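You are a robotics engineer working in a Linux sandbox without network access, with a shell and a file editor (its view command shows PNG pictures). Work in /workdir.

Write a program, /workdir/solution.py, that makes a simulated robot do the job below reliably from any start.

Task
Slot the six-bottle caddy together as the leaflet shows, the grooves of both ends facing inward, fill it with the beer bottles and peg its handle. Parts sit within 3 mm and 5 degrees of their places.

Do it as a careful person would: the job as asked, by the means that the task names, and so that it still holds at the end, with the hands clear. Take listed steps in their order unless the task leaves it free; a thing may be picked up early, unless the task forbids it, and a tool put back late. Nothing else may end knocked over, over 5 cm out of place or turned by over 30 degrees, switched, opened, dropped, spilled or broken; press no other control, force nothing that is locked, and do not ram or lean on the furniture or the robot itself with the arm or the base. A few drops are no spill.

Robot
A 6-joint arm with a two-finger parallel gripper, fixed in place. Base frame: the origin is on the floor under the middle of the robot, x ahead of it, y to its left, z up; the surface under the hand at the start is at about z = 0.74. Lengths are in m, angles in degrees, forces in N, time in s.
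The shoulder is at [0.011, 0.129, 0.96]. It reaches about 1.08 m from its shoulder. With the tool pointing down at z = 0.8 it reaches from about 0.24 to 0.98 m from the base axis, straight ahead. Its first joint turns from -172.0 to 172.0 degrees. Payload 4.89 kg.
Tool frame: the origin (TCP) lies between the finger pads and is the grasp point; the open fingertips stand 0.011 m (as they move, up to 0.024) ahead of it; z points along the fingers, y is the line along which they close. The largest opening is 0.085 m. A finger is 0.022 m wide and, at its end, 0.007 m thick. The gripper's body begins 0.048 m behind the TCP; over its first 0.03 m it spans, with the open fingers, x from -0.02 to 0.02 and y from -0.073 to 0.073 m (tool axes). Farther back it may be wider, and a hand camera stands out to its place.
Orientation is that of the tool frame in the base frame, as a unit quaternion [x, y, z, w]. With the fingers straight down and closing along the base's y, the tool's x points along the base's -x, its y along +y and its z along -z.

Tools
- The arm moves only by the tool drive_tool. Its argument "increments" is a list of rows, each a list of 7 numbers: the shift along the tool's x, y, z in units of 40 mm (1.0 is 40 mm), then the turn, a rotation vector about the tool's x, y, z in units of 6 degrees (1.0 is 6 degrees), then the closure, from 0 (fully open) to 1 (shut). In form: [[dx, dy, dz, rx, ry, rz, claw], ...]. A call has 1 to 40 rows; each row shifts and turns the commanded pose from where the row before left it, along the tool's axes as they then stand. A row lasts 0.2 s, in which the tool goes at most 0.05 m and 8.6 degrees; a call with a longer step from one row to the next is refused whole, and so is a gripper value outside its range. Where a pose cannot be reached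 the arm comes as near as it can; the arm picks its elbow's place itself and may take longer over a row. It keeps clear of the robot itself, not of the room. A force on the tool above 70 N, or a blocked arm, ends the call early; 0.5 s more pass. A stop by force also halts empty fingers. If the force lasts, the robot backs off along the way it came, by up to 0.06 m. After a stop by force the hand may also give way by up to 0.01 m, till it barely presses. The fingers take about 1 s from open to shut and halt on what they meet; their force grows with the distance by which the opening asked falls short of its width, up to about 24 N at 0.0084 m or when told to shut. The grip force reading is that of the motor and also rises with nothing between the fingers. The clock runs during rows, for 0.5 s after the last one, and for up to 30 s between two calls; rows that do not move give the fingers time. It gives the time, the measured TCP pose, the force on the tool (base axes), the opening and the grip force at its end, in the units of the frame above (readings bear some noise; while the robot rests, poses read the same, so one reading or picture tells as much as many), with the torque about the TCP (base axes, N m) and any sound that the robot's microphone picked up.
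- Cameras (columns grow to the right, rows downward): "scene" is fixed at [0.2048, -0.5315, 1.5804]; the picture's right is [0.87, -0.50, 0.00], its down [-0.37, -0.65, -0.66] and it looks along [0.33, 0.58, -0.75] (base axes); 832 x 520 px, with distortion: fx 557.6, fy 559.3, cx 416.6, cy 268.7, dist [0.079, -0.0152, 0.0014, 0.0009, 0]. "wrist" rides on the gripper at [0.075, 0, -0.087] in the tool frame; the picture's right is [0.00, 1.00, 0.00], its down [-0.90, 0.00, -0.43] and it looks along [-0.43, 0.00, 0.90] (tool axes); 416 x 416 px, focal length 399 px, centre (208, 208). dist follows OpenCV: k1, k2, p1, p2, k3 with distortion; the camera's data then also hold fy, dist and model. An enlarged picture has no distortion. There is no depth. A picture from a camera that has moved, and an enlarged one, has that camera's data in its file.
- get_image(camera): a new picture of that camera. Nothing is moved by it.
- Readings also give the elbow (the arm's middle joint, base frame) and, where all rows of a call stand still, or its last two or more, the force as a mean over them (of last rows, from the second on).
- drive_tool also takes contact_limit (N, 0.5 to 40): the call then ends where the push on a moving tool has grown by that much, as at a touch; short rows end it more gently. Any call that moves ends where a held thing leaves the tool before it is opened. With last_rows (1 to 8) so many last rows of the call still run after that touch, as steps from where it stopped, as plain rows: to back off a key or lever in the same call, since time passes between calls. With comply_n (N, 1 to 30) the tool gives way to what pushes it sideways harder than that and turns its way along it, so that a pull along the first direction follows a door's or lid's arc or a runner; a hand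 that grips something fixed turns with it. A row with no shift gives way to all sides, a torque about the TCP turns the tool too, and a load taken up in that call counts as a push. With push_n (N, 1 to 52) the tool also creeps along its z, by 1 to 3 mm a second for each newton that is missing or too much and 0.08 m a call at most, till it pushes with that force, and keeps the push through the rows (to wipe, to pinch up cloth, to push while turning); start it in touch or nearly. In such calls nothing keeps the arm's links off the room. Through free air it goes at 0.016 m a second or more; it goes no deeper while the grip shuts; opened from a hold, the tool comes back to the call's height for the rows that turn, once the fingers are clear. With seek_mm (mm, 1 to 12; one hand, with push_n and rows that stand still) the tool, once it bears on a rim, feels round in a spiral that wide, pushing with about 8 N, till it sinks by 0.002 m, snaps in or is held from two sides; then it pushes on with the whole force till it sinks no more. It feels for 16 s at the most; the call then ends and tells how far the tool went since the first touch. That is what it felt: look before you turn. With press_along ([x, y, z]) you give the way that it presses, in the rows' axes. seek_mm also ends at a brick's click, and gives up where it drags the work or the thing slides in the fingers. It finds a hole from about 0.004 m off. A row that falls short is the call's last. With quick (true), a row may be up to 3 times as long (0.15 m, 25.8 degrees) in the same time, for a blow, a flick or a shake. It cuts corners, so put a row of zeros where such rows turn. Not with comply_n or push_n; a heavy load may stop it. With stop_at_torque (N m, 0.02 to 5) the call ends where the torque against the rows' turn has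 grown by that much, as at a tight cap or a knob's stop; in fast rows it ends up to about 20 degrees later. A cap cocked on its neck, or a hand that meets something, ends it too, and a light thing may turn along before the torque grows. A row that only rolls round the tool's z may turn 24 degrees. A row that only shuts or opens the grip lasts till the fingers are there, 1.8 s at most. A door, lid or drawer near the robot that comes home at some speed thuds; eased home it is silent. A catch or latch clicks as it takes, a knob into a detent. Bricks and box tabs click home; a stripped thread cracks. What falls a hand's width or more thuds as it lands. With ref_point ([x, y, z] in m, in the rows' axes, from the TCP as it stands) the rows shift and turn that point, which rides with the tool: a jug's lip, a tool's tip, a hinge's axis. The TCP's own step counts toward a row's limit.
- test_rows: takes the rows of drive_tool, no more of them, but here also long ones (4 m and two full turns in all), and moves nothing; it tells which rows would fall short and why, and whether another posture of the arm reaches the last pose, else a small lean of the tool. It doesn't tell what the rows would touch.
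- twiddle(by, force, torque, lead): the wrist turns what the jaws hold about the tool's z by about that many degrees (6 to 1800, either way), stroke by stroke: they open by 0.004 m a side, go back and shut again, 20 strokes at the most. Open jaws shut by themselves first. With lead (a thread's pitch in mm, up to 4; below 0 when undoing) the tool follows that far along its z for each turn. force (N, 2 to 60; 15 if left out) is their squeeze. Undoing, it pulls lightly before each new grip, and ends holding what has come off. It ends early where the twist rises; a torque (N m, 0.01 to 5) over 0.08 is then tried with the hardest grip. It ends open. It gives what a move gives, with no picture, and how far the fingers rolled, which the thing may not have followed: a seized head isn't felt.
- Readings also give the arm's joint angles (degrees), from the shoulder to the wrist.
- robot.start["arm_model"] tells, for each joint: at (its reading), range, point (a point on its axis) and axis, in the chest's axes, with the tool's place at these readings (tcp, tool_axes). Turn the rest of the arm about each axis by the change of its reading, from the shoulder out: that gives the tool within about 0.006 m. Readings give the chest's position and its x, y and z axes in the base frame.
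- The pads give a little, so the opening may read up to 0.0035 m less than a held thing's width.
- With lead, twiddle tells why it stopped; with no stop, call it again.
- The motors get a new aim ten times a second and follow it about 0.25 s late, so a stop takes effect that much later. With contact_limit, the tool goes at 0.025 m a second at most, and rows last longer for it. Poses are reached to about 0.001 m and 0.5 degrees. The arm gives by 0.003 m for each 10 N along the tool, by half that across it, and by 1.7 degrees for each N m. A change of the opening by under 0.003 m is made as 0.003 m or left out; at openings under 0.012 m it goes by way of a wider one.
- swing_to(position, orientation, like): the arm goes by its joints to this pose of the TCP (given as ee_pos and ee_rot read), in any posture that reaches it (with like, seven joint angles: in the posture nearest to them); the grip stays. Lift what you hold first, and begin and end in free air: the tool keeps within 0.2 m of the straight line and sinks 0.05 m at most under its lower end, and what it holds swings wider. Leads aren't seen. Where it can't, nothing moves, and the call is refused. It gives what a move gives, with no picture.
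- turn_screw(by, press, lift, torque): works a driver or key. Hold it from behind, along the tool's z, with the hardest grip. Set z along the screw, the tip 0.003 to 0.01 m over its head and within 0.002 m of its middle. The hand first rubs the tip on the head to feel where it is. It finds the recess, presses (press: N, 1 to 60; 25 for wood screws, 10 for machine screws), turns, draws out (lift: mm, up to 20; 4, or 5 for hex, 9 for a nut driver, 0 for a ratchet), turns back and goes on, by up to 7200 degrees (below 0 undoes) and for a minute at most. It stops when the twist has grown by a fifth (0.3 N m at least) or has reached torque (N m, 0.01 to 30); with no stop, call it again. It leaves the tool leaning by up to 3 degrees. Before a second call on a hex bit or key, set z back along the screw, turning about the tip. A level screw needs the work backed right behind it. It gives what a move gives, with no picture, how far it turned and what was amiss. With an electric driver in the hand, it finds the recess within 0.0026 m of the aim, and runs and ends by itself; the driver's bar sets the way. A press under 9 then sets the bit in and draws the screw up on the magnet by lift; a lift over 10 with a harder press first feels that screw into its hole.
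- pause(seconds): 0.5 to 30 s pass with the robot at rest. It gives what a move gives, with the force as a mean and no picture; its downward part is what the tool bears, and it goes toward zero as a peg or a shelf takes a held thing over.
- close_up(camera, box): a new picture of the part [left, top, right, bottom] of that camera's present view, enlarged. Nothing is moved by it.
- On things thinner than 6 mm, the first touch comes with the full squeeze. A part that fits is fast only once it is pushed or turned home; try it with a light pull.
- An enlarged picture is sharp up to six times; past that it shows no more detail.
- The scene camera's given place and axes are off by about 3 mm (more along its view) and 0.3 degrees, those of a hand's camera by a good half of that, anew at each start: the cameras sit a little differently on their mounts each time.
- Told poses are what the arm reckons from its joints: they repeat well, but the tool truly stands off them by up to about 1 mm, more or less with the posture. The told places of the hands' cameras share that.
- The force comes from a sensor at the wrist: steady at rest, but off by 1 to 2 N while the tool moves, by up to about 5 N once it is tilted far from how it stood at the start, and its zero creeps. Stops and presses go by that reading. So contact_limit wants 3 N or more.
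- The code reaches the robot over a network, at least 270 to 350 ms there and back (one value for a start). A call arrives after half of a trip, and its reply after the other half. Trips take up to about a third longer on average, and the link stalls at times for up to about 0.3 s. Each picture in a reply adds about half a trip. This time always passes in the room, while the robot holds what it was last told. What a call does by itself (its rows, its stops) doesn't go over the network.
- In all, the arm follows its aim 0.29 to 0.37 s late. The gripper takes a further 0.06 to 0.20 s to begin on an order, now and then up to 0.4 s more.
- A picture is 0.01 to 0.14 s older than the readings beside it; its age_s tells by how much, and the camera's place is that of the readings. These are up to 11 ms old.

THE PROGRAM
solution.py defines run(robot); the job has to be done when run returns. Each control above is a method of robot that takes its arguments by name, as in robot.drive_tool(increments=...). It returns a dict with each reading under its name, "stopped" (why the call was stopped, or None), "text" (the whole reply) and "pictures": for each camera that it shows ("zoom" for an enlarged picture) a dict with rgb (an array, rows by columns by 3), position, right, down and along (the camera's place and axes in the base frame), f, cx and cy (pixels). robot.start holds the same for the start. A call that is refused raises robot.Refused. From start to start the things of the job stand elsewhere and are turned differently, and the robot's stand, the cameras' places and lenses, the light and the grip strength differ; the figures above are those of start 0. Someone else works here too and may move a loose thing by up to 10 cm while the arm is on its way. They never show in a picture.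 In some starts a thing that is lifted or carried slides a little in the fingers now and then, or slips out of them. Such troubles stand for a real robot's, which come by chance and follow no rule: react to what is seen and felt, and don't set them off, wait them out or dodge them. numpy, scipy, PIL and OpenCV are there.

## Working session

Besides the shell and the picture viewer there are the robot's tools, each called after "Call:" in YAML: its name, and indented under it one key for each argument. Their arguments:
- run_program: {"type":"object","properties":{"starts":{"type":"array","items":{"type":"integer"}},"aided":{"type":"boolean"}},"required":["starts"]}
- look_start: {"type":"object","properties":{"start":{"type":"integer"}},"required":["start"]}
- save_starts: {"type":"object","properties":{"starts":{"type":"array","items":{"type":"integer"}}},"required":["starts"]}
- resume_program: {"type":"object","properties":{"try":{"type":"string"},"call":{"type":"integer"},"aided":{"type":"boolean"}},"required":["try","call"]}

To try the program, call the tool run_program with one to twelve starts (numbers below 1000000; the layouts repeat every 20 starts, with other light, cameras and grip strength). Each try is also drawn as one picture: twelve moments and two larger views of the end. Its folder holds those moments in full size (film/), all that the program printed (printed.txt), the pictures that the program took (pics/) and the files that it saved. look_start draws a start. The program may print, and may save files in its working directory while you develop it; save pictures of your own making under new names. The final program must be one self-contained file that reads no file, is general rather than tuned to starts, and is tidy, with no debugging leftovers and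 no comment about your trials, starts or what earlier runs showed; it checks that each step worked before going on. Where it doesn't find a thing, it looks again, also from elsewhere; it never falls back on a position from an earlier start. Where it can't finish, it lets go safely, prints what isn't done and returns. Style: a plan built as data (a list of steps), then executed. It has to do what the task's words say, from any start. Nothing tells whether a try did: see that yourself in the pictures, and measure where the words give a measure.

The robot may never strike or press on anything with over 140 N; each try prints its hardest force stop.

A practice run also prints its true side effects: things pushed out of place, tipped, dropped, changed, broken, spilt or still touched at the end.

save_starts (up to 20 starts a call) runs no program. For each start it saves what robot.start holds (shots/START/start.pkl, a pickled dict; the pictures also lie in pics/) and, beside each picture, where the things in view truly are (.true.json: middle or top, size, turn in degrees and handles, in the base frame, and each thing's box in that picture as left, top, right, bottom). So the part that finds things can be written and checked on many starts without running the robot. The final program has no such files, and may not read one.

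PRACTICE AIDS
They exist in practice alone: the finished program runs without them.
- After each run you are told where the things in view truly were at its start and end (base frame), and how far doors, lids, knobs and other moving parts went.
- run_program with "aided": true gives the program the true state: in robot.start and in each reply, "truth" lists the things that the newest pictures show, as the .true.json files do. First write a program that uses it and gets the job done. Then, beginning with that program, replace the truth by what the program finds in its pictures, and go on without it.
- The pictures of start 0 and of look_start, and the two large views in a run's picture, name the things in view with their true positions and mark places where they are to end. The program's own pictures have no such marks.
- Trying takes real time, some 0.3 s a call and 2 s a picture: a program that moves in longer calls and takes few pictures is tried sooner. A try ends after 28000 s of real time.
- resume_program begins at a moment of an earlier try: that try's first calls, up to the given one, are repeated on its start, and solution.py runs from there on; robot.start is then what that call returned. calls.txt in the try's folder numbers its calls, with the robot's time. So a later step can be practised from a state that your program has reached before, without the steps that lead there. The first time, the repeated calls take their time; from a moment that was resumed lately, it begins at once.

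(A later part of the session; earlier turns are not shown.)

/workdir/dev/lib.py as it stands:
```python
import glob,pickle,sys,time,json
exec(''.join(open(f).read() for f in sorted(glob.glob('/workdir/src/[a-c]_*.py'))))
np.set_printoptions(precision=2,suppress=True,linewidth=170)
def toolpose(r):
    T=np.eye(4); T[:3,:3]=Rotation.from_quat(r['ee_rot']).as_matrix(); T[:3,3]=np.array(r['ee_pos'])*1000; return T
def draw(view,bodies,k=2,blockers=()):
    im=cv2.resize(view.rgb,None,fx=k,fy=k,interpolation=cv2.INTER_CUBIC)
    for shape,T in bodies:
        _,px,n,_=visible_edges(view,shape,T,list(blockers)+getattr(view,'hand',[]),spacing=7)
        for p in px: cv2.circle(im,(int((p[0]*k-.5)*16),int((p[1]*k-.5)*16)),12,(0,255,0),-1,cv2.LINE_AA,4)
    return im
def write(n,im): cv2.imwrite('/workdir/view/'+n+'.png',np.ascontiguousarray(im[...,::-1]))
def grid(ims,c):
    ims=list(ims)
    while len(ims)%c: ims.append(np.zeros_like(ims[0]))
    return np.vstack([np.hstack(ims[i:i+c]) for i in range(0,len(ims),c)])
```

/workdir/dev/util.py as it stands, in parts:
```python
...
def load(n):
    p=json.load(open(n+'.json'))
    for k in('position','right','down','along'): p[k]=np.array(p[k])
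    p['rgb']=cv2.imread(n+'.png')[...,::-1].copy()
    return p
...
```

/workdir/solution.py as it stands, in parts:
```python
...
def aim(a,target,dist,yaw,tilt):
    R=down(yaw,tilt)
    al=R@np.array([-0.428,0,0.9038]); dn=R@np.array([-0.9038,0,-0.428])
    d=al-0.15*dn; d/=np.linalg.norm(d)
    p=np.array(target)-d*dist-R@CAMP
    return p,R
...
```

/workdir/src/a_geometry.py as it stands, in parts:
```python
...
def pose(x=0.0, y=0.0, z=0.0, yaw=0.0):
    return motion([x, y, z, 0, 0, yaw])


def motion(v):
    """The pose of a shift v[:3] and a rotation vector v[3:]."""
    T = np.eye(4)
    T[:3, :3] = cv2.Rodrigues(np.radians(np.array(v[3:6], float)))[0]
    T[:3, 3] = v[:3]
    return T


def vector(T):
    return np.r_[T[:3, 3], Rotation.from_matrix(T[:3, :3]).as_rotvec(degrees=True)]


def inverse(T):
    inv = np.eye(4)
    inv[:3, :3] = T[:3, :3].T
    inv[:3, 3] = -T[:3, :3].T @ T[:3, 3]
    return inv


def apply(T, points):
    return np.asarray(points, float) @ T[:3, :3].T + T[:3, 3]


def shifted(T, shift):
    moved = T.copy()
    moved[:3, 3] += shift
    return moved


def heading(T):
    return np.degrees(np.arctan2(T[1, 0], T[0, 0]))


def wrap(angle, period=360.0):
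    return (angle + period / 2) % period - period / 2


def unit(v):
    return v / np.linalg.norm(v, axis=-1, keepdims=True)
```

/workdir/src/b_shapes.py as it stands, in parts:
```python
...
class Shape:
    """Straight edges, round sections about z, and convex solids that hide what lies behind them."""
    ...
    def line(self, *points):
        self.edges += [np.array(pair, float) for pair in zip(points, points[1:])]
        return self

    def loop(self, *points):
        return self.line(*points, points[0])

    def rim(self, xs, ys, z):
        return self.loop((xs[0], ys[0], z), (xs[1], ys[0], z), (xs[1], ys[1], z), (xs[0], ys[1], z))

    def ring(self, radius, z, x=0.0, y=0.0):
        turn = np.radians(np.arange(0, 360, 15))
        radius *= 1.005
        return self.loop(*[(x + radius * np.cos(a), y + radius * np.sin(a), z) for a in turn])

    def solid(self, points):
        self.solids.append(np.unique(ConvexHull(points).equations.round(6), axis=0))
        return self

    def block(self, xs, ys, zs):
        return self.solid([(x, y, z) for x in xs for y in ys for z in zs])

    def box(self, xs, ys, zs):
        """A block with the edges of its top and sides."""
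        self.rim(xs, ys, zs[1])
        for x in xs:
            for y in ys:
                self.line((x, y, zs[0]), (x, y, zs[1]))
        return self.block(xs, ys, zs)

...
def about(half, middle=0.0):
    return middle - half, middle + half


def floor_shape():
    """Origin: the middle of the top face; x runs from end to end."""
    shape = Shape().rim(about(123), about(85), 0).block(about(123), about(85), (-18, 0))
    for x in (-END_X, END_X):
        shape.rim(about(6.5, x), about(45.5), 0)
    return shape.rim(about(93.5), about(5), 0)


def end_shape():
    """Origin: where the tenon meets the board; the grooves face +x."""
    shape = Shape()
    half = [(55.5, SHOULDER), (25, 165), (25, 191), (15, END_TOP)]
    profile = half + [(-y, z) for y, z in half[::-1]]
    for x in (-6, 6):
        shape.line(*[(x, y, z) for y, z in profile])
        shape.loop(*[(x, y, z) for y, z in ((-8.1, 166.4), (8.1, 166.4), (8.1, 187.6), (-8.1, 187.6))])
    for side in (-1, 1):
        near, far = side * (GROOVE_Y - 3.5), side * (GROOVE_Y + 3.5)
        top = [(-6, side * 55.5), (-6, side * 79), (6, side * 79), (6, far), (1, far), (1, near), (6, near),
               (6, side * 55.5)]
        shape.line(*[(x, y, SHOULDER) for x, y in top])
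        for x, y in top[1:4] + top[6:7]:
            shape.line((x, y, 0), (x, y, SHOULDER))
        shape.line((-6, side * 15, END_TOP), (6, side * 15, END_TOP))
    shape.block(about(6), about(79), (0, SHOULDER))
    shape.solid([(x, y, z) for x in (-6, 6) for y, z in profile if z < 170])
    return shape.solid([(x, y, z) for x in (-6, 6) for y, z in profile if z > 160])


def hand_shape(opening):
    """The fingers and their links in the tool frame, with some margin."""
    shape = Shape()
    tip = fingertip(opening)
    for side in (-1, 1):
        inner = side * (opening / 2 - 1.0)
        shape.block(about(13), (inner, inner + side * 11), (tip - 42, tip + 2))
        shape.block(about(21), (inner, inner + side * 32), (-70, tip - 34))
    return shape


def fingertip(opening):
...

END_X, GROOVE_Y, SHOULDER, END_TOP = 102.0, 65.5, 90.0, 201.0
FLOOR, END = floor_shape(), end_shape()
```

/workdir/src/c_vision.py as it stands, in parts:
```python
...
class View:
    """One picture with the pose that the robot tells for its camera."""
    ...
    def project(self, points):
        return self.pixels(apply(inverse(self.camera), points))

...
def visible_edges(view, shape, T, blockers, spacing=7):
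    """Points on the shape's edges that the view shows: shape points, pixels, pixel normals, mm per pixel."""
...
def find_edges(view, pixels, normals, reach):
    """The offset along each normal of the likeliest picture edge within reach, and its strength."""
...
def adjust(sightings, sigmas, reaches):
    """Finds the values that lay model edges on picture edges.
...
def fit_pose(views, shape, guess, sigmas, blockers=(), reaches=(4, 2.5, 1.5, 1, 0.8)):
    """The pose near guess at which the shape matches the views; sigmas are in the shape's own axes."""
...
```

```bash
cd /workdir/dev; cat > dims.py <<'E'
from lib import *
from scipy.optimize import least_squares
MOUNT=np.eye(4); MOUNT[:3,:3]=np.column_stack([[0,1,0],[-0.9027,0,-0.4303],[-0.4303,0,0.9027]]); MOUNT[:3,3]=[75,0,-87.4]
DELTA={0:[-1.21,-1.32,-1.74,0.06,0.13,-0.02],1:[-1.63,-0.07,1.19,-0.01,-0.06,-0.1],6:[1.89,0.56,2.1,0.22,0.1,-0.33]}
def views(s,name,zoom=True):
    log=pickle.load(open(f'/workdir/runs/007_start{s}/log.pkl','rb'))
    out=[]
    for d in log:
        if d['name'] not in name: continue
        for p in (d['zooms'] if zoom else [d['pic']]):
            v=View(p); v.camera=v.told@motion(DELTA[s]); v.hand=[(hand_shape(85),v.told@inverse(MOUNT))]; out.append(v)
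    return out
def fitdims(vs,build,d0,T0,sig,blockers=(),reaches=(3,2,1.2,1,0.8)):
    names=list(d0); x=np.r_[np.zeros(6),[d0[k] for k in names]]; x0=x.copy()
    S=np.r_[np.maximum(sig,1e-4),[5]*len(names)]
    for reach in reaches:
        sh=build(**dict(zip(names,x[6:]))); T=T0@motion(x[:6]); E=np.array(sh.edges); obs=[]
        for v in vs:
            P,px,n,sc=visible_edges(v,sh,T,list(blockers)+v.hand)
            if not len(P): continue
            off,st=find_edges(v,px,n,np.maximum(reach/sc,1.5))
            D=E[:,1]-E[:,0]; t=((P[:,None]-E[None,:,0])*D).sum(2)/(D*D).sum(1)
            dist=np.linalg.norm(E[None,:,0]+np.clip(t,0,1)[...,None]*D-P[:,None],axis=2); i=dist.argmin(1)
            k=(st>0.12)&(dist.min(1)<1e-3)
            obs.append((v,i[k],t[np.arange(len(P)),i][k],n[k],((px*n).sum(1)+off)[k],sc[k]))
        def res(x):
            E=np.array(build(**dict(zip(names,x[6:]))).edges); T=T0@motion(x[:6])
            return np.concatenate([((v.project(apply(T,E[i,0]+t[:,None]*(E[i,1]-E[i,0])))*n).sum(1)-g)*sc for v,i,t,n,g,sc in obs]+[(x-x0)/S*0.3])
        r=least_squares(res,x,loss='cauchy',f_scale=max(0.2,reach/4),diff_step=None,x_scale=S); x=r.x
    print('pose',vector(T0@motion(x[:6])),{k:round(float(v),2) for k,v in zip(names,x[6:])},'mad',np.median(np.abs(r.fun)).round(3))
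    return build(**dict(zip(names,x[6:]))),T0@motion(x[:6])
def floor_b(L,W,mx,mw,ml,gl,gw):
    shape = Shape().rim(about(L), about(W), 0).block(about(123), about(85), (-18, 0))
    for x in (-mx, mx): shape.rim(about(mw, x), about(ml), 0)
    return shape.rim(about(gl), about(gw), 0)
def end_b(t,sy,SH,hw,z1,z2,tw,TOP,ho,h0,h1,GY,gw,gd,W):
    shape = Shape()
    half = [(sy, SH), (hw, z1), (hw, z2), (tw, TOP)]
    profile = half + [(-y, z) for y, z in half[::-1]]
    for x in (-t, t):
        shape.line(*[(x, y, z) for y, z in profile])
        shape.loop(*[(x, y, z) for y, z in ((-ho, h0), (ho, h0), (ho, h1), (-ho, h1))])
    for side in (-1, 1):
        near, far = side * (GY - gw), side * (GY + gw)
        top = [(-t, side * sy), (-t, side * W), (t, side * W), (t, far), (t-gd, far), (t-gd, near), (t, near),(t, side * sy)]
        shape.line(*[(x, y, SH) for x, y in top])
        for x, y in top[1:4] + top[6:7]: shape.line((x, y, 0), (x, y, SH))
        shape.line((-t, side * tw, TOP), (t, side * tw, TOP))
    shape.block(about(t), about(W), (0, SH))
    shape.solid([(x, y, z) for x in (-t, t) for y, z in profile[:2]+profile[-2:]])
    return shape.solid([(x, y, z) for x in (-t, t) for y, z in profile[1:-1]])
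def long_b(L,t,nx,nw,nd):
    s=Shape(); xs=[-L,-nx-nw,-nx+nw,nx-nw,nx+nw,L]
    for a,b in zip(xs[::2],xs[1::2]): s.box((a,b),about(t),(-nd,0))
    for x in (-nx,nx): s.rim(about(nw,x),about(t),-nd)
    for x in (-L,L):
        for y in (-t,t): s.line((x,y,-nd),(x,y,-55))
    return s.block(about(L),about(t),(-66,-nd))
def short_b(L,t,nw,nd):
    s=Shape().box(about(L),about(t),(-49,0))
    for y in (-t,t): s.line((-nw,y,-49),(-nw,y,-nd),(nw,y,-nd),(nw,y,-49))
    return s
def slat_b(L,t): return Shape().box(about(L),about(t),(-17,0))
def handle_b(L,t,h,hx,r):
    s=Shape().box(about(L),about(t),(-h,0)).rim(about(L),about(t),-h)
    return s.ring(r,0,hx).ring(r,0,-hx)
if __name__=='__main__':
  for s,dx,dy,fl in ((0,0,0,pose(629.5,85,758.6,-152.6)),(1,150,100,pose(765.6,196.6,760,-171.1)),(6,0,50,pose(612,131,758.5,-92))):
    print('start',s)
    fitdims(views(s,['floor']),floor_b,dict(L=123,W=85,mx=102,mw=6.5,ml=45.5,gl=93.5,gw=5),fl,[3,3,2,0,0,1])
    dz=fl[2,3]-758
    if s<6:
        vs=views(s,['end'])
        sh,T=fitdims(vs,end_b,dict(t=6,sy=55.5,SH=90,hw=25,z1=165,z2=191,tw=15,TOP=201,ho=8.1,h0=166.4,h1=187.6,GY=65.5,gw=3.5,gd=5,W=79),pose(632+dx,508+dy,762+dz,-90),[3,3,0,1,1,1])
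        vs=views(s,['div'])
        lg=fitdims(vs,long_b,dict(L=93,t=4.5,nx=33,nw=5,nd=30),pose(435+dx,390+dy,817+dz,90),[3,3,2,1,1,1])
        fitdims(vs,short_b,dict(L=61.5,t=4.5,nw=5,nd=30),pose(479+dx,317+dy,811+dz,90),[3,3,2,1,1,1],[lg])
        vs=views(s,['slat'])
        for y in (356,390): fitdims(vs,slat_b,dict(L=100.5,t=3),pose(614+dx,y+dy,779+dz,0),[3,3,2,1,1,1])
    vs=views(s,['handle'])
    sh,T=fitdims(vs,handle_b,dict(L=130,t=7.5,h=20,hx=116,r=4.2),pose(572+dx,-88+dy,790+dz,0),[3,3,5,1,1,1],reaches=(6,4,3,2,1.2,1,0.8))
    if s==0: write('t',grid([draw(v,[(sh,T)],1) for v in vs[:8]],4))
E
python3 dims.py
```

```text
start 0
pose [ 626.4    84.72  758.64   -0.      0.   -152.6 ] {'L': 123.16, 'W': 85.01, 'mx': 102.26, 'mw': 6.19, 'ml': 45.23, 'gl': 96.07, 'gw': 4.79} mad 0.11
pose [630.53 508.19 762.6   -0.05  -0.12 -89.76] {'t': 5.48, 'sy': 55.95, 'SH': 88.02, 'hw': 25.0, 'z1': 163.73, 'z2': 189.77, 'tw': 14.82, 'TOP': 200.92, 'ho': 7.99, 'h0': 165.48, 'h1': 186.92, 'GY': 65.71, 'gw': 3.5, 'gd': 5.21, 'W': 78.9} mad 0.101
pose [433.63 389.83 817.52   0.03   0.1   90.33] {'L': 92.09, 't': 4.33, 'nx': 33.65, 'nw': 5.19, 'nd': 30.91} mad 0.121
pose [478.14 317.35 811.38   0.47   0.27  90.42] {'L': 60.85, 't': 4.35, 'nw': 5.74, 'nd': 28.18} mad 0.124
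pose [612.5  355.84 779.3   -0.47  -0.01   0.32] {'L': 99.72, 't': 2.8} mad 0.064
pose [612.39 389.81 779.48   0.61   0.14   0.37] {'L': 100.02, 't': 2.97} mad 0.062
pose [570.51 -88.71 789.07   1.55   0.17   0.33] {'L': 130.19, 't': 7.32, 'h': 18.82, 'hx': 116.26, 'r': 4.01} mad 0.094
start 1
pose [ 765.64  196.53  760.09    0.     -0.   -171.11] {'L': 123.05, 'W': 84.95, 'mx': 102.26, 'mw': 6.21, 'ml': 45.27, 'gl': 93.42, 'gw': 4.8} mad 0.102
pose [782.4  606.72 764.    -0.14  -0.18 -89.81] {'t': 5.52, 'sy': 55.98, 'SH': 87.59, 'hw': 25.0, 'z1': 163.4, 'z2': 189.54, 'tw': 14.76, 'TOP': 200.82, 'ho': 8.08, 'h0': 164.92, 'h1': 186.28, 'GY': 65.78, 'gw': 3.62, 'gd': 5.26, 'W': 78.97} mad 0.107
pose [585.31 488.98 819.12  -0.57  -0.57  90.27] {'L': 92.61, 't': 4.16, 'nx': 33.51, 'nw': 5.65, 'nd': 30.23} mad 0.162
pose [630.04 416.16 812.96   0.64   0.33  90.39] {'L': 61.0, 't': 4.4, 'nw': 5.7, 'nd': 28.23} mad 0.122
pose [764.61 455.06 781.37  -1.29  -0.05   0.26] {'L': 100.51, 't': 2.21} mad 0.054
pose [764.49 489.1  781.42  -1.19   0.07   0.3 ] {'L': 100.51, 't': 2.3} mad 0.039
pose [722.64   9.5  790.09   0.71   0.04   0.28] {'L': 130.3, 't': 7.26, 'h': 19.64, 'hx': 116.41, 'r': 4.07} mad 0.112
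start 6
pose [612.17 131.21 758.33  -0.    -0.   -91.97] {'L': 123.14, 'W': 84.97, 'mx': 102.35, 'mw': 6.22, 'ml': 45.28, 'gl': 93.55, 'gw': 4.91} mad 0.09
pose [572.68 -38.41 788.92   1.27   0.22   0.52] {'L': 130.26, 't': 7.24, 'h': 19.22, 'hx': 116.33, 'r': 4.1} mad 0.139
```

```bash
cd /workdir; python3 - <<'E'
import re
s=open('src/b_shapes.py').read()
a=s.index('def floor_shape'); b=s.index('def hand_shape')
s=s[:a]+'''def floor_shape():
    """Origin: the middle of the top face; x runs from end to end."""
    shape = Shape().rim(about(123.1), about(85), 0).block(about(123), about(85), (-18, 0))
    for x in (-END_X, END_X):
        shape.rim(about(6.2, x), about(45.3), 0)
    return shape.rim(about(93.5), about(4.85), 0)


def end_shape():
    """Origin: where the tenon meets the board; the grooves face +x."""
    shape, t = Shape(), 5.6
    half = [(56, SHOULDER), (25, 163.7), (25, 189.8), (14.8, END_TOP)]
    profile = half + [(-y, z) for y, z in half[::-1]]
    for x in (-t, t):
        shape.line(*[(x, y, z) for y, z in profile])
        shape.loop(*[(x, y * 8.05, HOLE_Z + z * 10.7) for y, z in ((-1, -1), (1, -1), (1, 1), (-1, 1))])
    for side in (-1, 1):
        near, far = side * (GROOVE_Y - 3.55), side * (GROOVE_Y + 3.55)
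        top = [(-t, side * 56), (-t, side * 79), (t, side * 79), (t, far), (0.4, far), (0.4, near), (t, near),
               (t, side * 56)]
        shape.line(*[(x, y, SHOULDER) for x, y in top])
        for x, y in top[1:4] + top[6:7]:
            shape.line((x, y, 0), (x, y, SHOULDER))
        shape.line((-t, side * 14.8, END_TOP), (t, side * 14.8, END_TOP))
    shape.block(about(t), about(79), (0, SHOULDER)).block(about(t), about(45), (-TENON, 0))
    shape.solid([(x, y, z) for x in (-t, t) for y, z in profile[:2] + profile[-2:]])
    return shape.solid([(x, y, z) for x in (-t, t) for y, z in profile[1:-1]])


def long_divider_shape():
    """Origin: the middle of the top edge; the notches open upward."""
    shape, xs = Shape(), [-92.7, *about(5.3, -NOTCH_X), *about(5.3, NOTCH_X), 92.7]
    for span in zip(xs[::2], xs[1::2]):
        shape.box(span, about(4.35), (-30, 0))
    for x in xs[::5]:
        for y in about(4.35):
            shape.line((x, y, -30), (x, y, -55))
    return shape.block(xs[::5], about(4.35), (-66, -30))


def short_divider_shape():
    """Origin: the middle of the top edge; the notch opens downward."""
    return Shape().box(about(61.1), about(4.35), (-49, 0)).block(about(61.1), about(4.35), (-60, -49))


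def slat_shape():
    """Origin: the middle of the top edge."""
    return Shape().box(about(100.4), about(2.85), (-17, 0)).block(about(100.4), about(2.85), (-28, -17))


def handle_shape():
    """Origin: the middle of the top face."""
    shape = Shape().box(about(130.3), about(7.3), (-19.6, 0)).rim(about(130.3), about(7.3), -19.6)
    return shape.ring(4.05, 0, -PEG_X).ring(4.05, 0, PEG_X)


'''+s[b:]
s=s[:s.index('END_X, GROOVE_Y')]+'''END_X, GROOVE_Y, NOTCH_X, PEG_X = 102.3, 65.75, 33.6, 116.3
TENON, SHOULDER, HOLE_Z, END_TOP = 17.0, 88.0, 176.0, 201.0
FLOOR, END, SLAT, HANDLE = floor_shape(), end_shape(), slat_shape(), handle_shape()
LONG_DIVIDER, SHORT_DIVIDER = long_divider_shape(), short_divider_shape()


'''
open('src/b_shapes.py','w').write(s)
E
cat > src/d_arm.py <<'E'
# ---------------------------------------------------------------- the arm

DOWN = np.diag([-1.0, 1.0, -1.0, 1.0])
MOUNT = np.array([[0, -0.9027, -0.4303, 75.0], [1, 0, 0, 0], [0, -0.4303, 0.9027, -87.4], [0, 0, 0, 1]])
FULL_OPENING = 85.0


def tool_pose(position, yaw=0.0, lean=0.0):
    """Fingers down and closing along the yawed y; a lean above zero points them away from the camera's side."""
    return pose(*position, yaw) @ DOWN @ motion([0, 0, 0, 0, -lean, 0])


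def between(A, B, step=40.0, turn=7.0):
    """Evenly spaced poses after A up to B."""
    change = vector(inverse(A) @ B)
    count = max(1, int(np.ceil(max(np.linalg.norm(change[:3]) / step, np.linalg.norm(change[3:]) / turn))))
    return [A @ motion(change * k / count) for k in range(1, count + 1)]


class Arm:
    """Moves the tool and takes pictures; poses are in the frame in which the hand camera is placed."""

    def __init__(self, robot):
        self.robot = robot
        self.offset = np.zeros(3)
        self.skew = np.eye(4)
        self.note(robot.start)
        camera = View(robot.start["pictures"]["wrist"]).told
        self.offset = (camera @ inverse(MOUNT))[:3, 3] - self.pose[:3, 3]
        self.note(robot.start)
        self.aim = self.pose.copy()
        self.asked = FULL_OPENING

    def note(self, reply):
        self.reply = reply
        self.pose = np.eye(4)
        self.pose[:3, :3] = Rotation.from_quat(reply["ee_rot"]).as_matrix()
        self.pose[:3, 3] = np.array(reply["ee_pos"]) * 1000 + self.offset
        self.force = np.array(reply["contact_force"])
        self.torque = np.array(reply["wrist_torque"])
        self.width = reply["width"] * 1000
        self.joints = np.array(reply["joint angles"])

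    def drive(self, path, opening=None, **options):
        """Runs the aim through the poses of path, one row each; tells why it stopped early, if it did."""
        if opening is not None:
            self.asked = opening
        claw = float(np.clip(1 - self.asked / FULL_OPENING, 0, 1))
        for first in range(0, len(path), 40):
            rows = []
            for target in path[first:first + 40]:
                change = vector(inverse(self.aim) @ target) / [40, 40, 40, 6, 6, 6]
                rows.append([float(v) for v in change] + [claw])
                self.aim = target
            self.note(self.robot.drive_tool(increments=rows, **options))
            if self.reply["stopped"]:
                self.aim = self.pose.copy()
                return self.reply["stopped"]
        return None

    def move(self, target, step=40.0, **options):
        return self.drive(between(self.aim, target, step) + [target], **options)

    def grip(self, opening):
        self.drive([self.aim], opening=opening)

    def rest(self):
        self.drive([self.aim] * 3)

    def look(self, box=None):
        """A picture from the hand camera, or of a part of its view."""
        if box is None:
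            picture = self.robot.get_image(camera="wrist")["pictures"]["wrist"]
        else:
            picture = self.robot.close_up(camera="wrist", box=[int(v) for v in box])["pictures"]["zoom"]
        view = View(picture)
        view.camera = view.told @ self.skew
        view.tool = view.told @ inverse(MOUNT)
        view.hand = [(hand_shape(self.width), view.tool)]
        self.pose = view.tool
        return view


E
cat > dev/build.sh <<'E'
#!/bin/bash
# usage: build.sh [extra files]
cd /workdir; cat src/[a-${UPTO:-z}]_*.py "$@" > solution.py; python3 -m py_compile solution.py
E
chmod +x dev/build.sh
cat > dev/tcommon.py <<'E'
import pickle
np.set_printoptions(precision=2,suppress=True,linewidth=170)
LOG=open('log.txt','w')
def log(*a): print(*a,file=LOG,flush=True)
def draw(view,bodies,k=2,blockers=()):
    im=cv2.resize(view.rgb,None,fx=k,fy=k,interpolation=cv2.INTER_CUBIC)
    for shape,T in bodies:
        _,px,n,_=visible_edges(view,shape,T,list(blockers)+getattr(view,'hand',[]),spacing=7)
        for p in px: cv2.circle(im,(int((p[0]*k-.5)*16),int((p[1]*k-.5)*16)),12,(0,255,0),-1,cv2.LINE_AA,4)
    return im
def write(n,im): cv2.imwrite(n+'.png',np.ascontiguousarray(im[...,::-1]))
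def viewpose(target,dist,yaw,lean=0):
    T=tool_pose([0,0,0],yaw,lean); C=T@MOUNT
    d=unit(C[:3,2]-0.15*C[:3,1])
    return shifted(T,np.array(target)-d*dist-C[:3,3])
def truth(robot,name):
    return [pose(*(np.array(t['centre'][:2])*1000),t['foot_top_z'][1]*1000,t['yaw']) for t in robot.start['truth'] if t['name']==name]
def st(a,tag): log(tag,'t',a.reply['time'],'pose-aim',a.pose[:3,3]-a.aim[:3,3],vector(inverse(a.aim)@a.pose)[3:],'z',round(a.pose[2,3],1),'F',a.force,'M',a.torque,'w',round(a.width,1),a.reply['grip_force'],a.reply['stopped'],{k:v for k,v in a.reply.items() if 'sound' in k or 'heard' in k})
def go(a,T,h=1060):
    h=max(h,T[2,3],a.aim[2,3])
    A=shifted(a.aim,[0,0,h-a.aim[2,3]]); B=shifted(T,[0,0,h-T[2,3]])
    a.drive(between(a.aim,A)+between(A,B)+between(B,T)+[T]*2)
def calibrate(a,F0):
    vs=[]
    for yaw,lean,d in [(-90,0,330),(0,0,450),(0,0,260),(90,0,330)]:
        go(a,viewpose(F0[:3,3],d,yaw,lean),1000); st(a,'cal')
        vs+=[a.look(b) for b in ([0,0,208,208],[208,0,416,208],[0,208,208,416],[208,208,416,416])]
    def mk(v): return lambda x: v.camera@inverse(v.told@motion(x[6:]))@F0@motion(x[:6])
    fit=adjust([(v,FLOOR,mk(v),v.hand) for v in vs],[5,5,2,0.01,0.01,3,2,2,2,.3,.3,.3],(4,2.5,1.5,1,.8))
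    a.skew=motion(fit.values[6:]); log('cal',fit.values,fit.support,fit.spread)
    return F0@motion(fit.values[:6])
def settle(a,target,tol=0.25,point=(0,0,0),n=6):
    a.move(target@inverse(a.pose)@a.aim if np.linalg.norm((a.aim-a.pose)[:3,3])>3 else target)
    for i in range(n):
        a.look([0,0,70,70])
        e=apply(target,point)-apply(a.pose,point)
        log('  settle',i,e,vector(inverse(a.pose)@target)[3:])
        if np.hypot(*e[:2])<tol: break
        goal=shifted(a.aim,e*0.7)
        a.drive([shifted(goal,[0,0,3]),shifted(goal,[0,0,3]),shifted(goal,[0,0,1.5]),goal,goal,goal])
E
cat > dev/t1.py <<'E'
def run(robot):
    a=Arm(robot)
    F=calibrate(a,truth(robot,'caddy floor')[0])
    E0=shifted(truth(robot,'caddy end')[0],[0,0,-201])
    go(a,viewpose(E0[:3,3]+[0,0,120],260,45,10),1060)
    vs=[a.look()]
    G=E0@pose(0,0,178,90)@DOWN
    go(a,shifted(G,[0,0,70]),1060)
    vs.append(a.look())
    fit=fit_pose(vs,END,E0,[3,3,2,1,1,1]); E=fit.pose; log('end',vector(E),fit.support,fit.spread)
    write('e0',np.hstack([draw(v,[(END,E)],1) for v in vs]))
    G=E@pose(0,0,178,90)@DOWN
    a.grip(40); a.move(G); st(a,'at'); a.grip(0); st(a,'shut'); a.rest(); st(a,'shut')
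    v0=a.look(); held=inverse(a.pose)@E
    a.move(shifted(a.aim,[0,0,30]),step=4); st(a,'lifted')
    a.move(shifted(a.aim,[0,0,50])); a.rest(); st(a,'lifted')
    v=a.look(); fit=fit_pose([v],END,v.tool@held,[1,3,3,2,0.5,0.5]); log('held',vector(held),fit.values,fit.support,fit.spread)
    held=inverse(v.tool)@fit.pose
    write('e1',np.hstack([draw(v0,[(END,E)],1),draw(v,[(END,fit.pose)],1)]))
    seat=F@pose(END_X,0,0,180)
    if abs(wrap(heading(seat)+90))>90: seat=F@pose(-END_X,0,0,0)
    go(a,shifted(seat,[0,0,TENON+4])@inverse(held),1020); st(a,'hover')
    v=a.look(); fit=fit_pose([v],END,v.tool@held,[1,3,3,2,0.5,0.5]); held=inverse(v.tool)@fit.pose; log('held',vector(held),fit.support,fit.spread)
    f2=fit_pose([v],FLOOR,F,[3,3,0,0,0,2],[(END,fit.pose)]); log('floor',f2.values,f2.support,f2.spread)
    write('e2',draw(v,[(END,fit.pose),(FLOOR,f2.pose)],2,[(END,fit.pose)]))
    tip=apply(held,[0,0,-TENON])
    for dx,dy in [(0,0),(0.5,0),(-0.5,0),(1,0),(-1,0),(1.5,0),(-1.5,0),(0,0.5),(0,-0.5),(0,1),(0,-1),(0,1.5),(0,-1.5),(0,0)]:
        T=seat@pose(dx,dy,TENON+2)@inverse(held)
        settle(a,T,point=tip)
        a.move(shifted(a.aim,[0,0,-5]),step=1,contact_limit=6); a.rest(); st(a,f'try {dx} {dy}')
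        v=a.look(); fit=fit_pose([v],END,v.tool@held,[1,3,3,2,0.5,0.5]); f2=fit_pose([v],FLOOR,F,[3,3,0,0,0,2],[(END,fit.pose)])
        log('   tip by arm',apply(inverse(seat)@a.pose,tip),'by sight',apply(inverse(seat)@fit.pose,[0,0,-TENON]),'floor',f2.values)
        a.move(shifted(a.aim,[0,0,8]),step=3)
    settle(a,seat@pose(0,0,TENON+2)@inverse(held),point=tip)
    for i in range(7):
        r=a.move(shifted(a.aim,[0,0,-3]),step=1,contact_limit=10); st(a,'down'); log(apply(inverse(seat)@a.pose,tip))
    log(a.reply['text'])
    a.grip(40); st(a,'open'); a.move(shifted(a.aim,[0,0,80])); a.rest()
    v=a.look(); fit=fit_pose([v],END,seat,[3,3,2,2,2,2]); log('placed',fit.values,fit.support)
    write('e3',draw(v,[(END,fit.pose)],2))
E
dev/build.sh dev/tcommon.py dev/t1.py
```

```text
(no output)
```

Call:
run_program:
  starts: [0]
  aided: true

```text
start 0: the program ran to its end; ended at 329 s after 233 calls; force stops 0; side effects: none; picture: runs/008_start0/film.png
truly, at the start (base frame, m): caddy floor middle [0.628, 0.085, 0.749], turned -153.0 degrees; caddy end middle [0.632, 0.508, 0.854], turned -90.0 degrees; handle peg middle [0.591, -0.368, 0.762], turned 30.0 degrees; caddy end middle [0.632, -0.336, 0.854], turned 90.0 degrees; maple slat middle [0.614, 0.424, 0.765], turned 0.0 degrees; maple slat middle [0.614, 0.322, 0.765], turned 0.0 degrees; red slat middle [0.614, 0.458, 0.765], turned 0.0 degrees; red slat middle [0.614, 0.356, 0.765], turned 0.0 degrees; maple slat middle [0.614, 0.288, 0.765], turned 0.0 degrees; maple slat middle [0.614, 0.39, 0.765], turned 0.0 degrees; long divider middle [0.435, 0.39, 0.784], turned -90.0 degrees; short divider middle [0.479, 0.463, 0.781], turned -90.0 degrees; short divider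 middle [0.479, 0.317, 0.781], turned -90.0 degrees; small beer bottle middle [0.472, -0.192, 0.837], turned -150.0 degrees; small beer bottle middle [0.572, -0.192, 0.837], turned -125.0 degrees; small beer bottle middle [0.672, -0.192, 0.837], turned -100.0 degrees
truly, at the end (base frame, m): caddy floor middle [0.628, 0.085, 0.749], turned -153.0 degrees; caddy end middle [0.719, 0.131, 0.852], turned -153.0 degrees; handle peg middle [0.591, -0.368, 0.762], turned 30.0 degrees; caddy end middle [0.632, -0.336, 0.854], turned 90.0 degrees; handle peg middle [0.622, -0.132, 0.766], turned 90.0 degrees; maple slat middle [0.614, 0.424, 0.765], turned 0.0 degrees; maple slat middle [0.614, 0.322, 0.765], turned 0.0 degrees; red slat middle [0.614, 0.458, 0.765], turned 0.0 degrees; red slat middle [0.614, 0.356, 0.765], turned 0.0 degrees; maple slat middle [0.614, 0.288, 0.765], turned 0.0 degrees; maple slat middle [0.614, 0.39, 0.765], turned 0.0 degrees; long divider middle [0.435, 0.39, 0.784], turned -90.0 degrees; short divider middle [0.479, 0.463, 0.781], turned -90.0 degrees; short divider middle [0.479, 0.317, 0.781], turned -90.0 degrees; small beer bottle middle [0.472, -0.192, 0.837], turned -150.0 degrees; small beer bottle middle [0.572, -0.192, 0.837], turned -125.0 degrees
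```

```bash
cd /workdir/runs/008_start0; cut -c1-190 log.txt | awk '/settle/{n++; if(n>22) next} 1'; python3 -c "
import cv2,numpy as np
a=np.vstack([cv2.imread('e0.png'),cv2.imread('e1.png')]); cv2.imwrite('/workdir/view/t.png',np.hstack([a,cv2.imread('e2.png')]))"
```

```text
cal t 4.2 pose-aim [ 0.08 -0.03 -0.45] [ 0.08  0.08 -0.08] z 985.8 F [ 0.7 -0.4  0.6] M [0.05 0.1  0.01] w 85.3 0.0 None {}
cal t 11.1 pose-aim [-0.69 -0.29 -0.43] [ 0.11 -0.23 -0.11] z 1100.6 F [ 0.9 -0.6 -0.6] M [0.08 0.14 0.  ] w 85.3 0.0 None {}
cal t 16.3 pose-aim [0.   0.11 0.01] [ 0.11 -0.23 -0.11] z 919.3 F [ 0.3 -0.3  0.9] M [0.04 0.04 0.01] w 85.3 0.0 None {}
cal t 23.2 pose-aim [ 0.58 -0.25  0.25] [ 0.24 -0.08  0.16] z 986.5 F [-0.3 -0.6  0.9] M [ 0.08 -0.05  0.02] w 85.3 0.1 None {}
cal [ 1.53 -0.42 -0.07 -0.   -0.    0.4  -1.14 -1.67 -1.2   0.06  0.13 -0.01] 0.9979477 [0.02 0.02 1.41 0.01 0.01 0.14 0.12 0.62 1.28 0.02 0.03 0.14]
end [630.59 508.   762.98   0.06  -0.12 -89.84] 0.95708156 [0.24 0.25 0.34 0.12 0.09 0.11]
at t 37.7 pose-aim [ 0.74 -0.3   0.12] [-0.03 -0.23  0.27] z 941.1 F [ 0.  -1.   0.5] M [ 0.16 -0.01  0.  ] w 39.7 0.1 None {}
shut t 39.5 pose-aim [ 0.84 -0.3   0.12] [-0.03 -0.23  0.27] z 941.1 F [ 0.6 -1.1  0.5] M [0.16 0.07 0.02] w 12.0 23.4 None {}
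shut t 41.0 pose-aim [ 0.84 -0.3   0.12] [-0.03 -0.23  0.27] z 941.1 F [ 0.6 -1.4  0.4] M [0.18 0.08 0.03] w 12.0 23.5 None {}
lifted t 44.3 pose-aim [ 0.74 -0.4   0.02] [-0.03 -0.23  0.27] z 971.0 F [-0.4 -0.1 -1.7] M [ 0.01 -0.06 -0.03] w 12.0 23.7 None {}
lifted t 47.4 pose-aim [ 0.94 -0.2   0.02] [-0.03 -0.23  0.27] z 1021.0 F [ 0.  -0.9 -2.2] M [ 0.11  0.   -0.01] w 12.0 23.8 None {}
held [   1.66   -0.21  178.39  127.01 -127.44   -0.27] [-0.37  0.52 -0.71 -0.03  0.08 -0.11] 1.0 [0.58 0.96 1.25 0.55 0.16 0.35]
hover t 51.9 pose-aim [ 0.09 -0.44  0.36] [-0.28 -0.03 -0.02] z 958.4 F [ 0.4 -0.9 -1.6] M [0.12 0.05 0.01] w 12.0 23.7 None {}
held [   0.52    0.06  176.64 -127.05  127.24   -0.4 ] 1.0 [0.59 0.98 1.26 0.55 0.16 0.35]
floor [-0.29  0.81  0.    0.    0.    0.02] 1.0 [0.16 0.12 0.   0.   0.   0.12]
  settle 0 [-0.96  0.36 -0.57] [-0.    0.11  0.12]
  settle 1 [-0.21  0.05  0.04] [-0.01  0.18  0.13]
try 0 0 t 61.1 pose-aim [ 1.21 -0.62  0.13] [-0.09 -0.15 -0.17] z 948.3 F [-0.1 -1.1 -1.8] M [ 0.08 -0.06  0.  ] w 12.0 23.8 None {}
   tip by arm [-0.32  1.   -3.02] by sight [-0.25  1.59 -2.03] floor [-0.09  0.19  0.    0.    0.    0.03]
  settle 0 [-0.86  0.21 -0.76] [-0.01  0.11  0.12]
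  settle 1 [-0.16  0.4  -0.18] [0.02 0.12 0.14]
  settle 2 [-0.04  0.5  -0.58] [-0.02  0.12  0.13]
  settle 3 [-0.31  0.3  -0.08] [-0.03  0.12  0.13]
  settle 4 [-0.22 -0.08 -0.11] [0.08 0.22 0.13]
try 0.5 0 t 80.2 pose-aim [ 0.44 -0.64  0.86] [-0.05 -0.31 -0.02] z 948.3 F [ 0.2 -1.  -2.3] M [ 0.04 -0.13 -0.01] w 12.0 24.0 None {}
   tip by arm [ 0.15  0.6  -3.2 ] by sight [-0.    1.56 -2.71] floor [-0.25  0.5   0.    0.    0.    0.14]
  settle 0 [-0.93  0.75 -1.11] [-0.06  0.14  0.13]
  settle 1 [-0.1  -0.15 -0.28] [-0.05  0.12  0.11]
try -0.5 0 t 91.0 pose-aim [ 0.44 -0.33  1.21] [-0.03 -0.06 -0.02] z 949.0 F [ 0.1 -0.8 -0.7] M [ 0.11  0.02 -0.01] w 12.0 23.8 None {}
   tip by arm [-0.57 -0.06 -2.21] by sight [-0.46  1.19 -1.48] floor [-0.04  0.13  0.    0.    0.    0.18]
  settle 0 [-0.66  0.07 -1.37] [-0.    0.11  0.13]
  settle 1 [-0.59  0.17 -0.27] [0.01 0.11 0.13]
  settle 2 [-0.59  0.08 -0.07] [0.05 0.11 0.13]
  settle 3 [ 0.71  0.82 -1.07] [-0.03  0.19  0.1 ]
  settle 4 [-0.46 -0.47  0.58] [0.19 0.15 0.11]
  settle 5 [-0.16 -0.48  0.19] [0.09 0.15 0.15]
try 1 0 t 115.0 pose-aim [0.1 0.  0. ] [0. 0. 0.] z 954.3 F [-0.4 -0.6 -0.1] M [-0.03 -0.18  0.  ] w 12.0 23.2 None {}
   tip by arm [1.03 0.05 2.93] by sight [1.17 1.36 3.87] floor [-0.18  0.12  0.    0.    0.    0.17]
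  settle 0 [-0.17  0.49  0.11] [-0.06  0.05  0.11]
  settle 1 [-0.51  0.64 -0.37] [-0.02  0.11  0.12]
  settle 2 [0.32 0.11 0.13] [0.   0.11 0.12]
  settle 3 [ 0.36  0.14 -0.71] [0.   0.14 0.11]
  settle 4 [ 0.26 -0.04 -0.2 ] [-0.06  0.13  0.1 ]
  settle 5 [ 0.18 -0.28  0.41] [-0.06  0.13  0.1 ]
try -1 0 t 138.1 pose-aim [0.1 0.  0.2] [0. 0. 0.] z 952.3 F [-0.5 -0.4 -1.4] M [ 0.01 -0.03 -0.01] w 12.0 23.6 None {}
   tip by arm [-1.15 -0.34  1.16] by sight [-0.92  0.82  2.45] floor [-0.12 -0.06  0.    0.    0.    0.19]
  settle 0 [ 0.02 -1.96 -1.1 ] [ 0.13 -0.58  0.12]
try 1.5 0 t 154.3 pose-aim [-0.3 -0.8  0.1] [-0.1   0.06 -0.  ] z 954.7 F [ 0.5 -0.5 -0.6] M [ 0.14 -0.04  0.  ] w 12.0 23.8 None {}
   tip by arm [1.81 0.41 3.62] by sight [1.93 1.86 4.2 ] floor [ 0.24 -0.26  0.    0.    0.    0.13]
try -1.5 0 t 177.7 pose-aim [0.1 0.  0. ] [0. 0. 0.] z 953.1 F [ 0.5  0.  -0.7] M [-0.01  0.18 -0.02] w 12.0 23.7 None {}
   tip by arm [-1.71  0.1   1.9 ] by sight [-1.23  1.95  2.45] floor [-0.21 -0.03  0.    0.    0.    0.16]
try 0 0.5 t 196.6 pose-aim [ 0.26 -0.14  0.84] [-0.09 -0.15 -0.02] z 948.4 F [ 0.5 -0.5 -1.1] M [ 0.2   0.03 -0.02] w 12.0 23.7 None {}
   tip by arm [-0.09  0.1  -3.09] by sight [ 0.09  1.54 -2.45] floor [ 0.04 -0.05  0.    0.    0.    0.13]
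try 0 -0.5 t 210.3 pose-aim [ 0.17 -0.19  0.85] [-0.4  -0.23 -0.02] z 948.7 F [ 0.1 -0.8 -1.2] M [ 0.   -0.01  0.  ] w 12.0 23.4 None {}
   tip by arm [-1.59 -0.69 -2.58] by sight [-1.12  1.21 -2.09] floor [-0.14  0.06  0.    0.    0.    0.26]
try 0 1 t 220.9 pose-aim [0.1 0.  0. ] [0. 0. 0.] z 953.2 F [ 0.1 -0.4  0. ] M [ 0.27  0.09 -0.01] w 12.0 23.7 None {}
   tip by arm [-0.53 -0.01  2.36] by sight [-0.08  1.86  2.79] floor [-0.12  0.01  0.    0.    0.    0.27]
try 0 -1 t 244.8 pose-aim [-0.   -0.44  0.47] [-0.11 -0.41 -0.02] z 949.0 F [ 1.  -1.2 -1.3] M [0.12 0.01 0.01] w 12.0 23.7 None {}
   tip by arm [-0.25 -0.99 -2.42] by sight [-0.04  0.58 -1.88] floor [-0.15 -0.28  0.    0.    0.    0.25]
try 0 1.5 t 255.1 pose-aim [0.1 0.  0. ] [0. 0. 0.] z 954.2 F [ 0.4 -0.6  0.5] M [ 0.08  0.09 -0.01] w 12.0 23.8 None {}
   tip by arm [-0.34  1.41  2.78] by sight [-0.15  3.23  3.39] floor [ 0.02 -0.19  0.    0.    0.    0.23]
try 0 -1.5 t 266.1 pose-aim [ 0.3  -0.52 -0.12] [ 0.29  0.02 -0.01] z 947.7 F [ 0.9 -0.7 -0.8] M [0.05 0.06 0.01] w 12.0 23.6 None {}
   tip by arm [-0.12 -1.48 -3.42] by sight [-0.04  0.53 -2.91] floor [-0.24 -0.22  0.    0.    0.    0.34]
try 0 0 t 289.9 pose-aim [-0.19 -0.21  0.74] [ 0.19  0.08 -0.01] z 948.6 F [ 0.3 -1.  -0.5] M [0.16 0.04 0.01] w 12.0 23.7 None {}
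   tip by arm [ 0.29 -0.43 -2.86] by sight [ 0.31  1.49 -2.44] floor [ 0.1  -0.33  0.    0.    0.    0.15]
down t 309.5 pose-aim [-0.29 -0.23  0.41] [ 0.19  0.08 -0.01] z 949.8 F [ 0.8 -0.9 -1.7] M [0.16 0.1  0.  ] w 12.0 23.9 None {}
[-0.03  0.04 -1.75]
down t 311.5 pose-aim [ 0.11 -0.43  0.11] [ 0.19  0.08 -0.01] z 946.5 F [ 0.3 -1.1 -1.2] M [0.14 0.03 0.  ] w 12.0 23.7 None {}
[-0.29  0.41 -5.05]
down t 313.4 pose-aim [-0.29 -0.33 -0.19] [ 0.19  0.08 -0.01] z 943.2 F [ 0.1 -0.4 -1.2] M [ 0.06 -0.01  0.  ] w 12.0 24.1 None {}
[ 0.02  0.13 -8.35]
down t 315.4 pose-aim [ 0.11 -0.23 -0.29] [ 0.19  0.08 -0.01] z 940.1 F [ 0.4 -0.2 -0.7] M [0.03 0.07 0.01] w 12.0 24.2 None {}
[ -0.39   0.23 -11.45]
down t 317.4 pose-aim [-0.09  0.37  2.01] [ 0.32 -0.14 -0.01] z 939.4 F [-0.9  1.2  4.8] M [-0.11  0.05 -0.01] w 12.0 23.8 None {}
[ -0.02   0.34 -12.15]
down t 319.3 pose-aim [0.21 0.67 4.81] [ 0.23 -0.08 -0.01] z 939.2 F [-2.4  3.  11. ] M [-0.16  0.04 -0.03] w 12.0 24.1 None {}
[ -0.76   0.01 -12.36]
down t 321.4 pose-aim [-0.09  0.47  7.81] [ 0.03  0.04 -0.02] z 939.2 F [-1.8  2.3 17. ] M [ 0.01  0.05 -0.02] w 12.0 23.7 None {}
[ -1.06  -0.35 -12.35]
time: 321.4
ee_pos: [0.72, 0.1308, 0.938]
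ee_rot: [0.52, 0.854, 0.001, -0.003]
contact_force: [-1.8, 2.3, 17.0]
wrist_torque: [0.01, 0.05, -0.02]
width: 0.012
grip_force: 23.7
joint angles: [-0.4, 28.1, 0.0, 85.1, 113.0, 89.8, 62.4]
elbow: [0.26, 0.0059, 1.3351]
joints allow a turn about the tool's z of: [110.0, -230.0]
chest position: [-0.0006, 0.0001, 0.9601]
chest axes: [[1.0, 0.0, 0.0004], [0.0, 1.0, 0.0], [-0.0004, 0.0, 1.0]]
open t 324.4 pose-aim [-0.19  0.47  7.81] [ 0.03  0.04 -0.02] z 939.2 F [ 0.2 -0.2  0.3] M [0.01 0.01 0.01] w 40.3 0.0 None {}
placed [-0.2   0.67  1.1  -0.06 -0.23  0.23] 0.98245615
```

View /workdir/view/t.png

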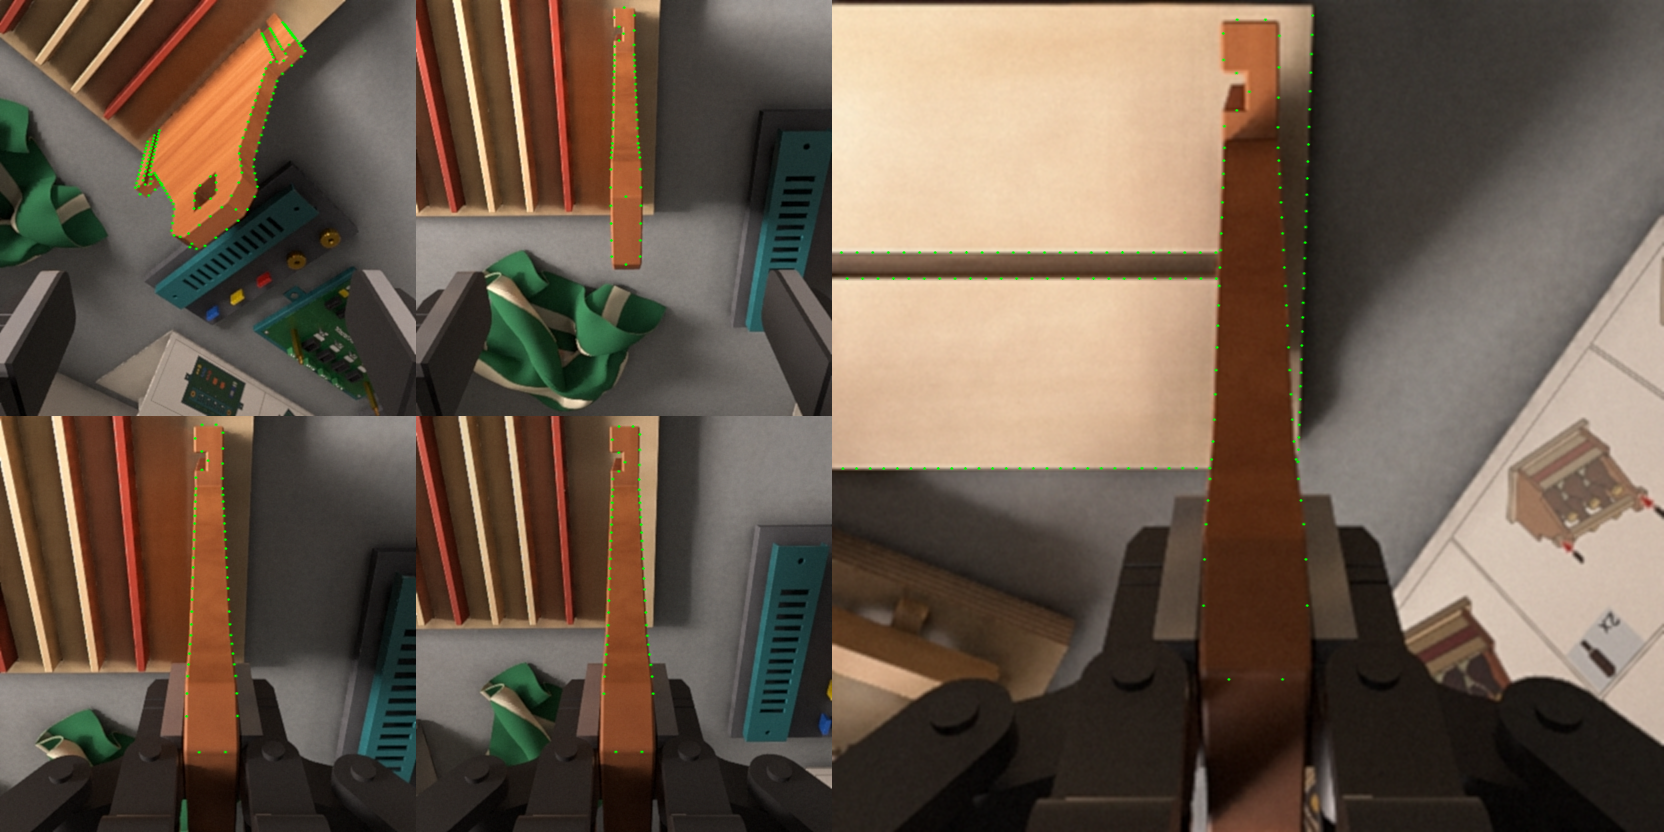

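```bash
cd /workdir; cat > dev/t2.py <<'E'
def run(robot):
    a=Arm(robot)
    st(a,'start')
    a.move(shifted(a.aim,[0,0,20])); st(a,'up')
    a.grip(0)
    E=pose(719,131,758,-153)
    a.skew=motion([-1.21,-1.32,-1.74,0.06,0.13,-0.02])
    # wobble test: push the top of the end outward, then inward, with shut fingers
    def seeend(tag):
        v=a.look(); f=fit_pose([v],END,E@pose(0,0,2),[2,2,1,1,3,1],reaches=(8,5,3,2,1,.8)); log(tag,f.values,f.support)
    for side in (1,-1):
        T=E@pose(side*20,0,215,90)@DOWN
        go(a,T,1020); a.rest(); st(a,'pre'); seeend('pre')
        for k in range(7):
            a.move(shifted(a.aim,E[:3,0]*-side*2),step=1); a.rest(); st(a,f'push{side} {k}'); seeend('   ')
            if np.hypot(*a.force[:2])>4: break
        a.move(T,step=2); seeend('after')
    go(a,tool_pose([620,60,1000],30),1050)
    T0=a.aim.copy()
    for name,path in {
        'slow':[shifted(T0,[0,0,z]) for z in (3,6,6,5,4,3,2,1,0,0)],
        'fast':[shifted(T0,[0,0,z]) for z in (6,6,3,0,0)],
        'spiral':[shifted(T0,[r*np.cos(k*1.57),r*np.sin(k*1.57),z]) for k,(r,z) in enumerate(zip((3,3,3,2,1.5,1,.5,0,0),(6,6,5,4,3,2,1,0,0)))],
        'twist':[shifted(T0,[0,0,z])@motion([0,0,0,r*np.cos(k*1.57),r*np.sin(k*1.57),r*(-1)**k]) for k,(r,z) in enumerate(zip((1,1,1,.8,.6,.4,.2,0,0),(6,6,5,4,3,2,1,0,0)))]}.items():
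        L=[]
        for i in range(12):
            d=np.array([0.25*(i%4),-0.3*(i//4),0]); 
            a.drive([shifted(p,d)@motion([0,0,0,0,0,0.08*(i%3)]) for p in path]); a.look([0,0,70,70])
            L.append(np.r_[a.pose[:3,3]-a.aim[:3,3],vector(inverse(a.aim)@a.pose)[3:]])
        log(name,np.mean(L,0),np.std(L,0))
    a.grip(85)
    for n,(tg,d,yaw,lean) in enumerate([([591,-368,762],170,-30,0),([622,-132,775],200,-90,35),([472,-192,850],300,0,45)]):
        go(a,viewpose(tg,d,yaw,lean),1080); a.rest()
        vs=[a.look(b) for b in ([0,0,416,416],[138,78,278,218])]
        pickle.dump([(v.rgb,v.f,v.centre,v.camera) for v in vs],open(f'p{n}.pkl','wb'))
E
dev/build.sh dev/tcommon.py dev/t2.py; tail -3 runs/008_start0/calls.txt
```

```text
231 326.2 s drive_tool
232 327.7 s drive_tool
233 328.1 s get_image
```

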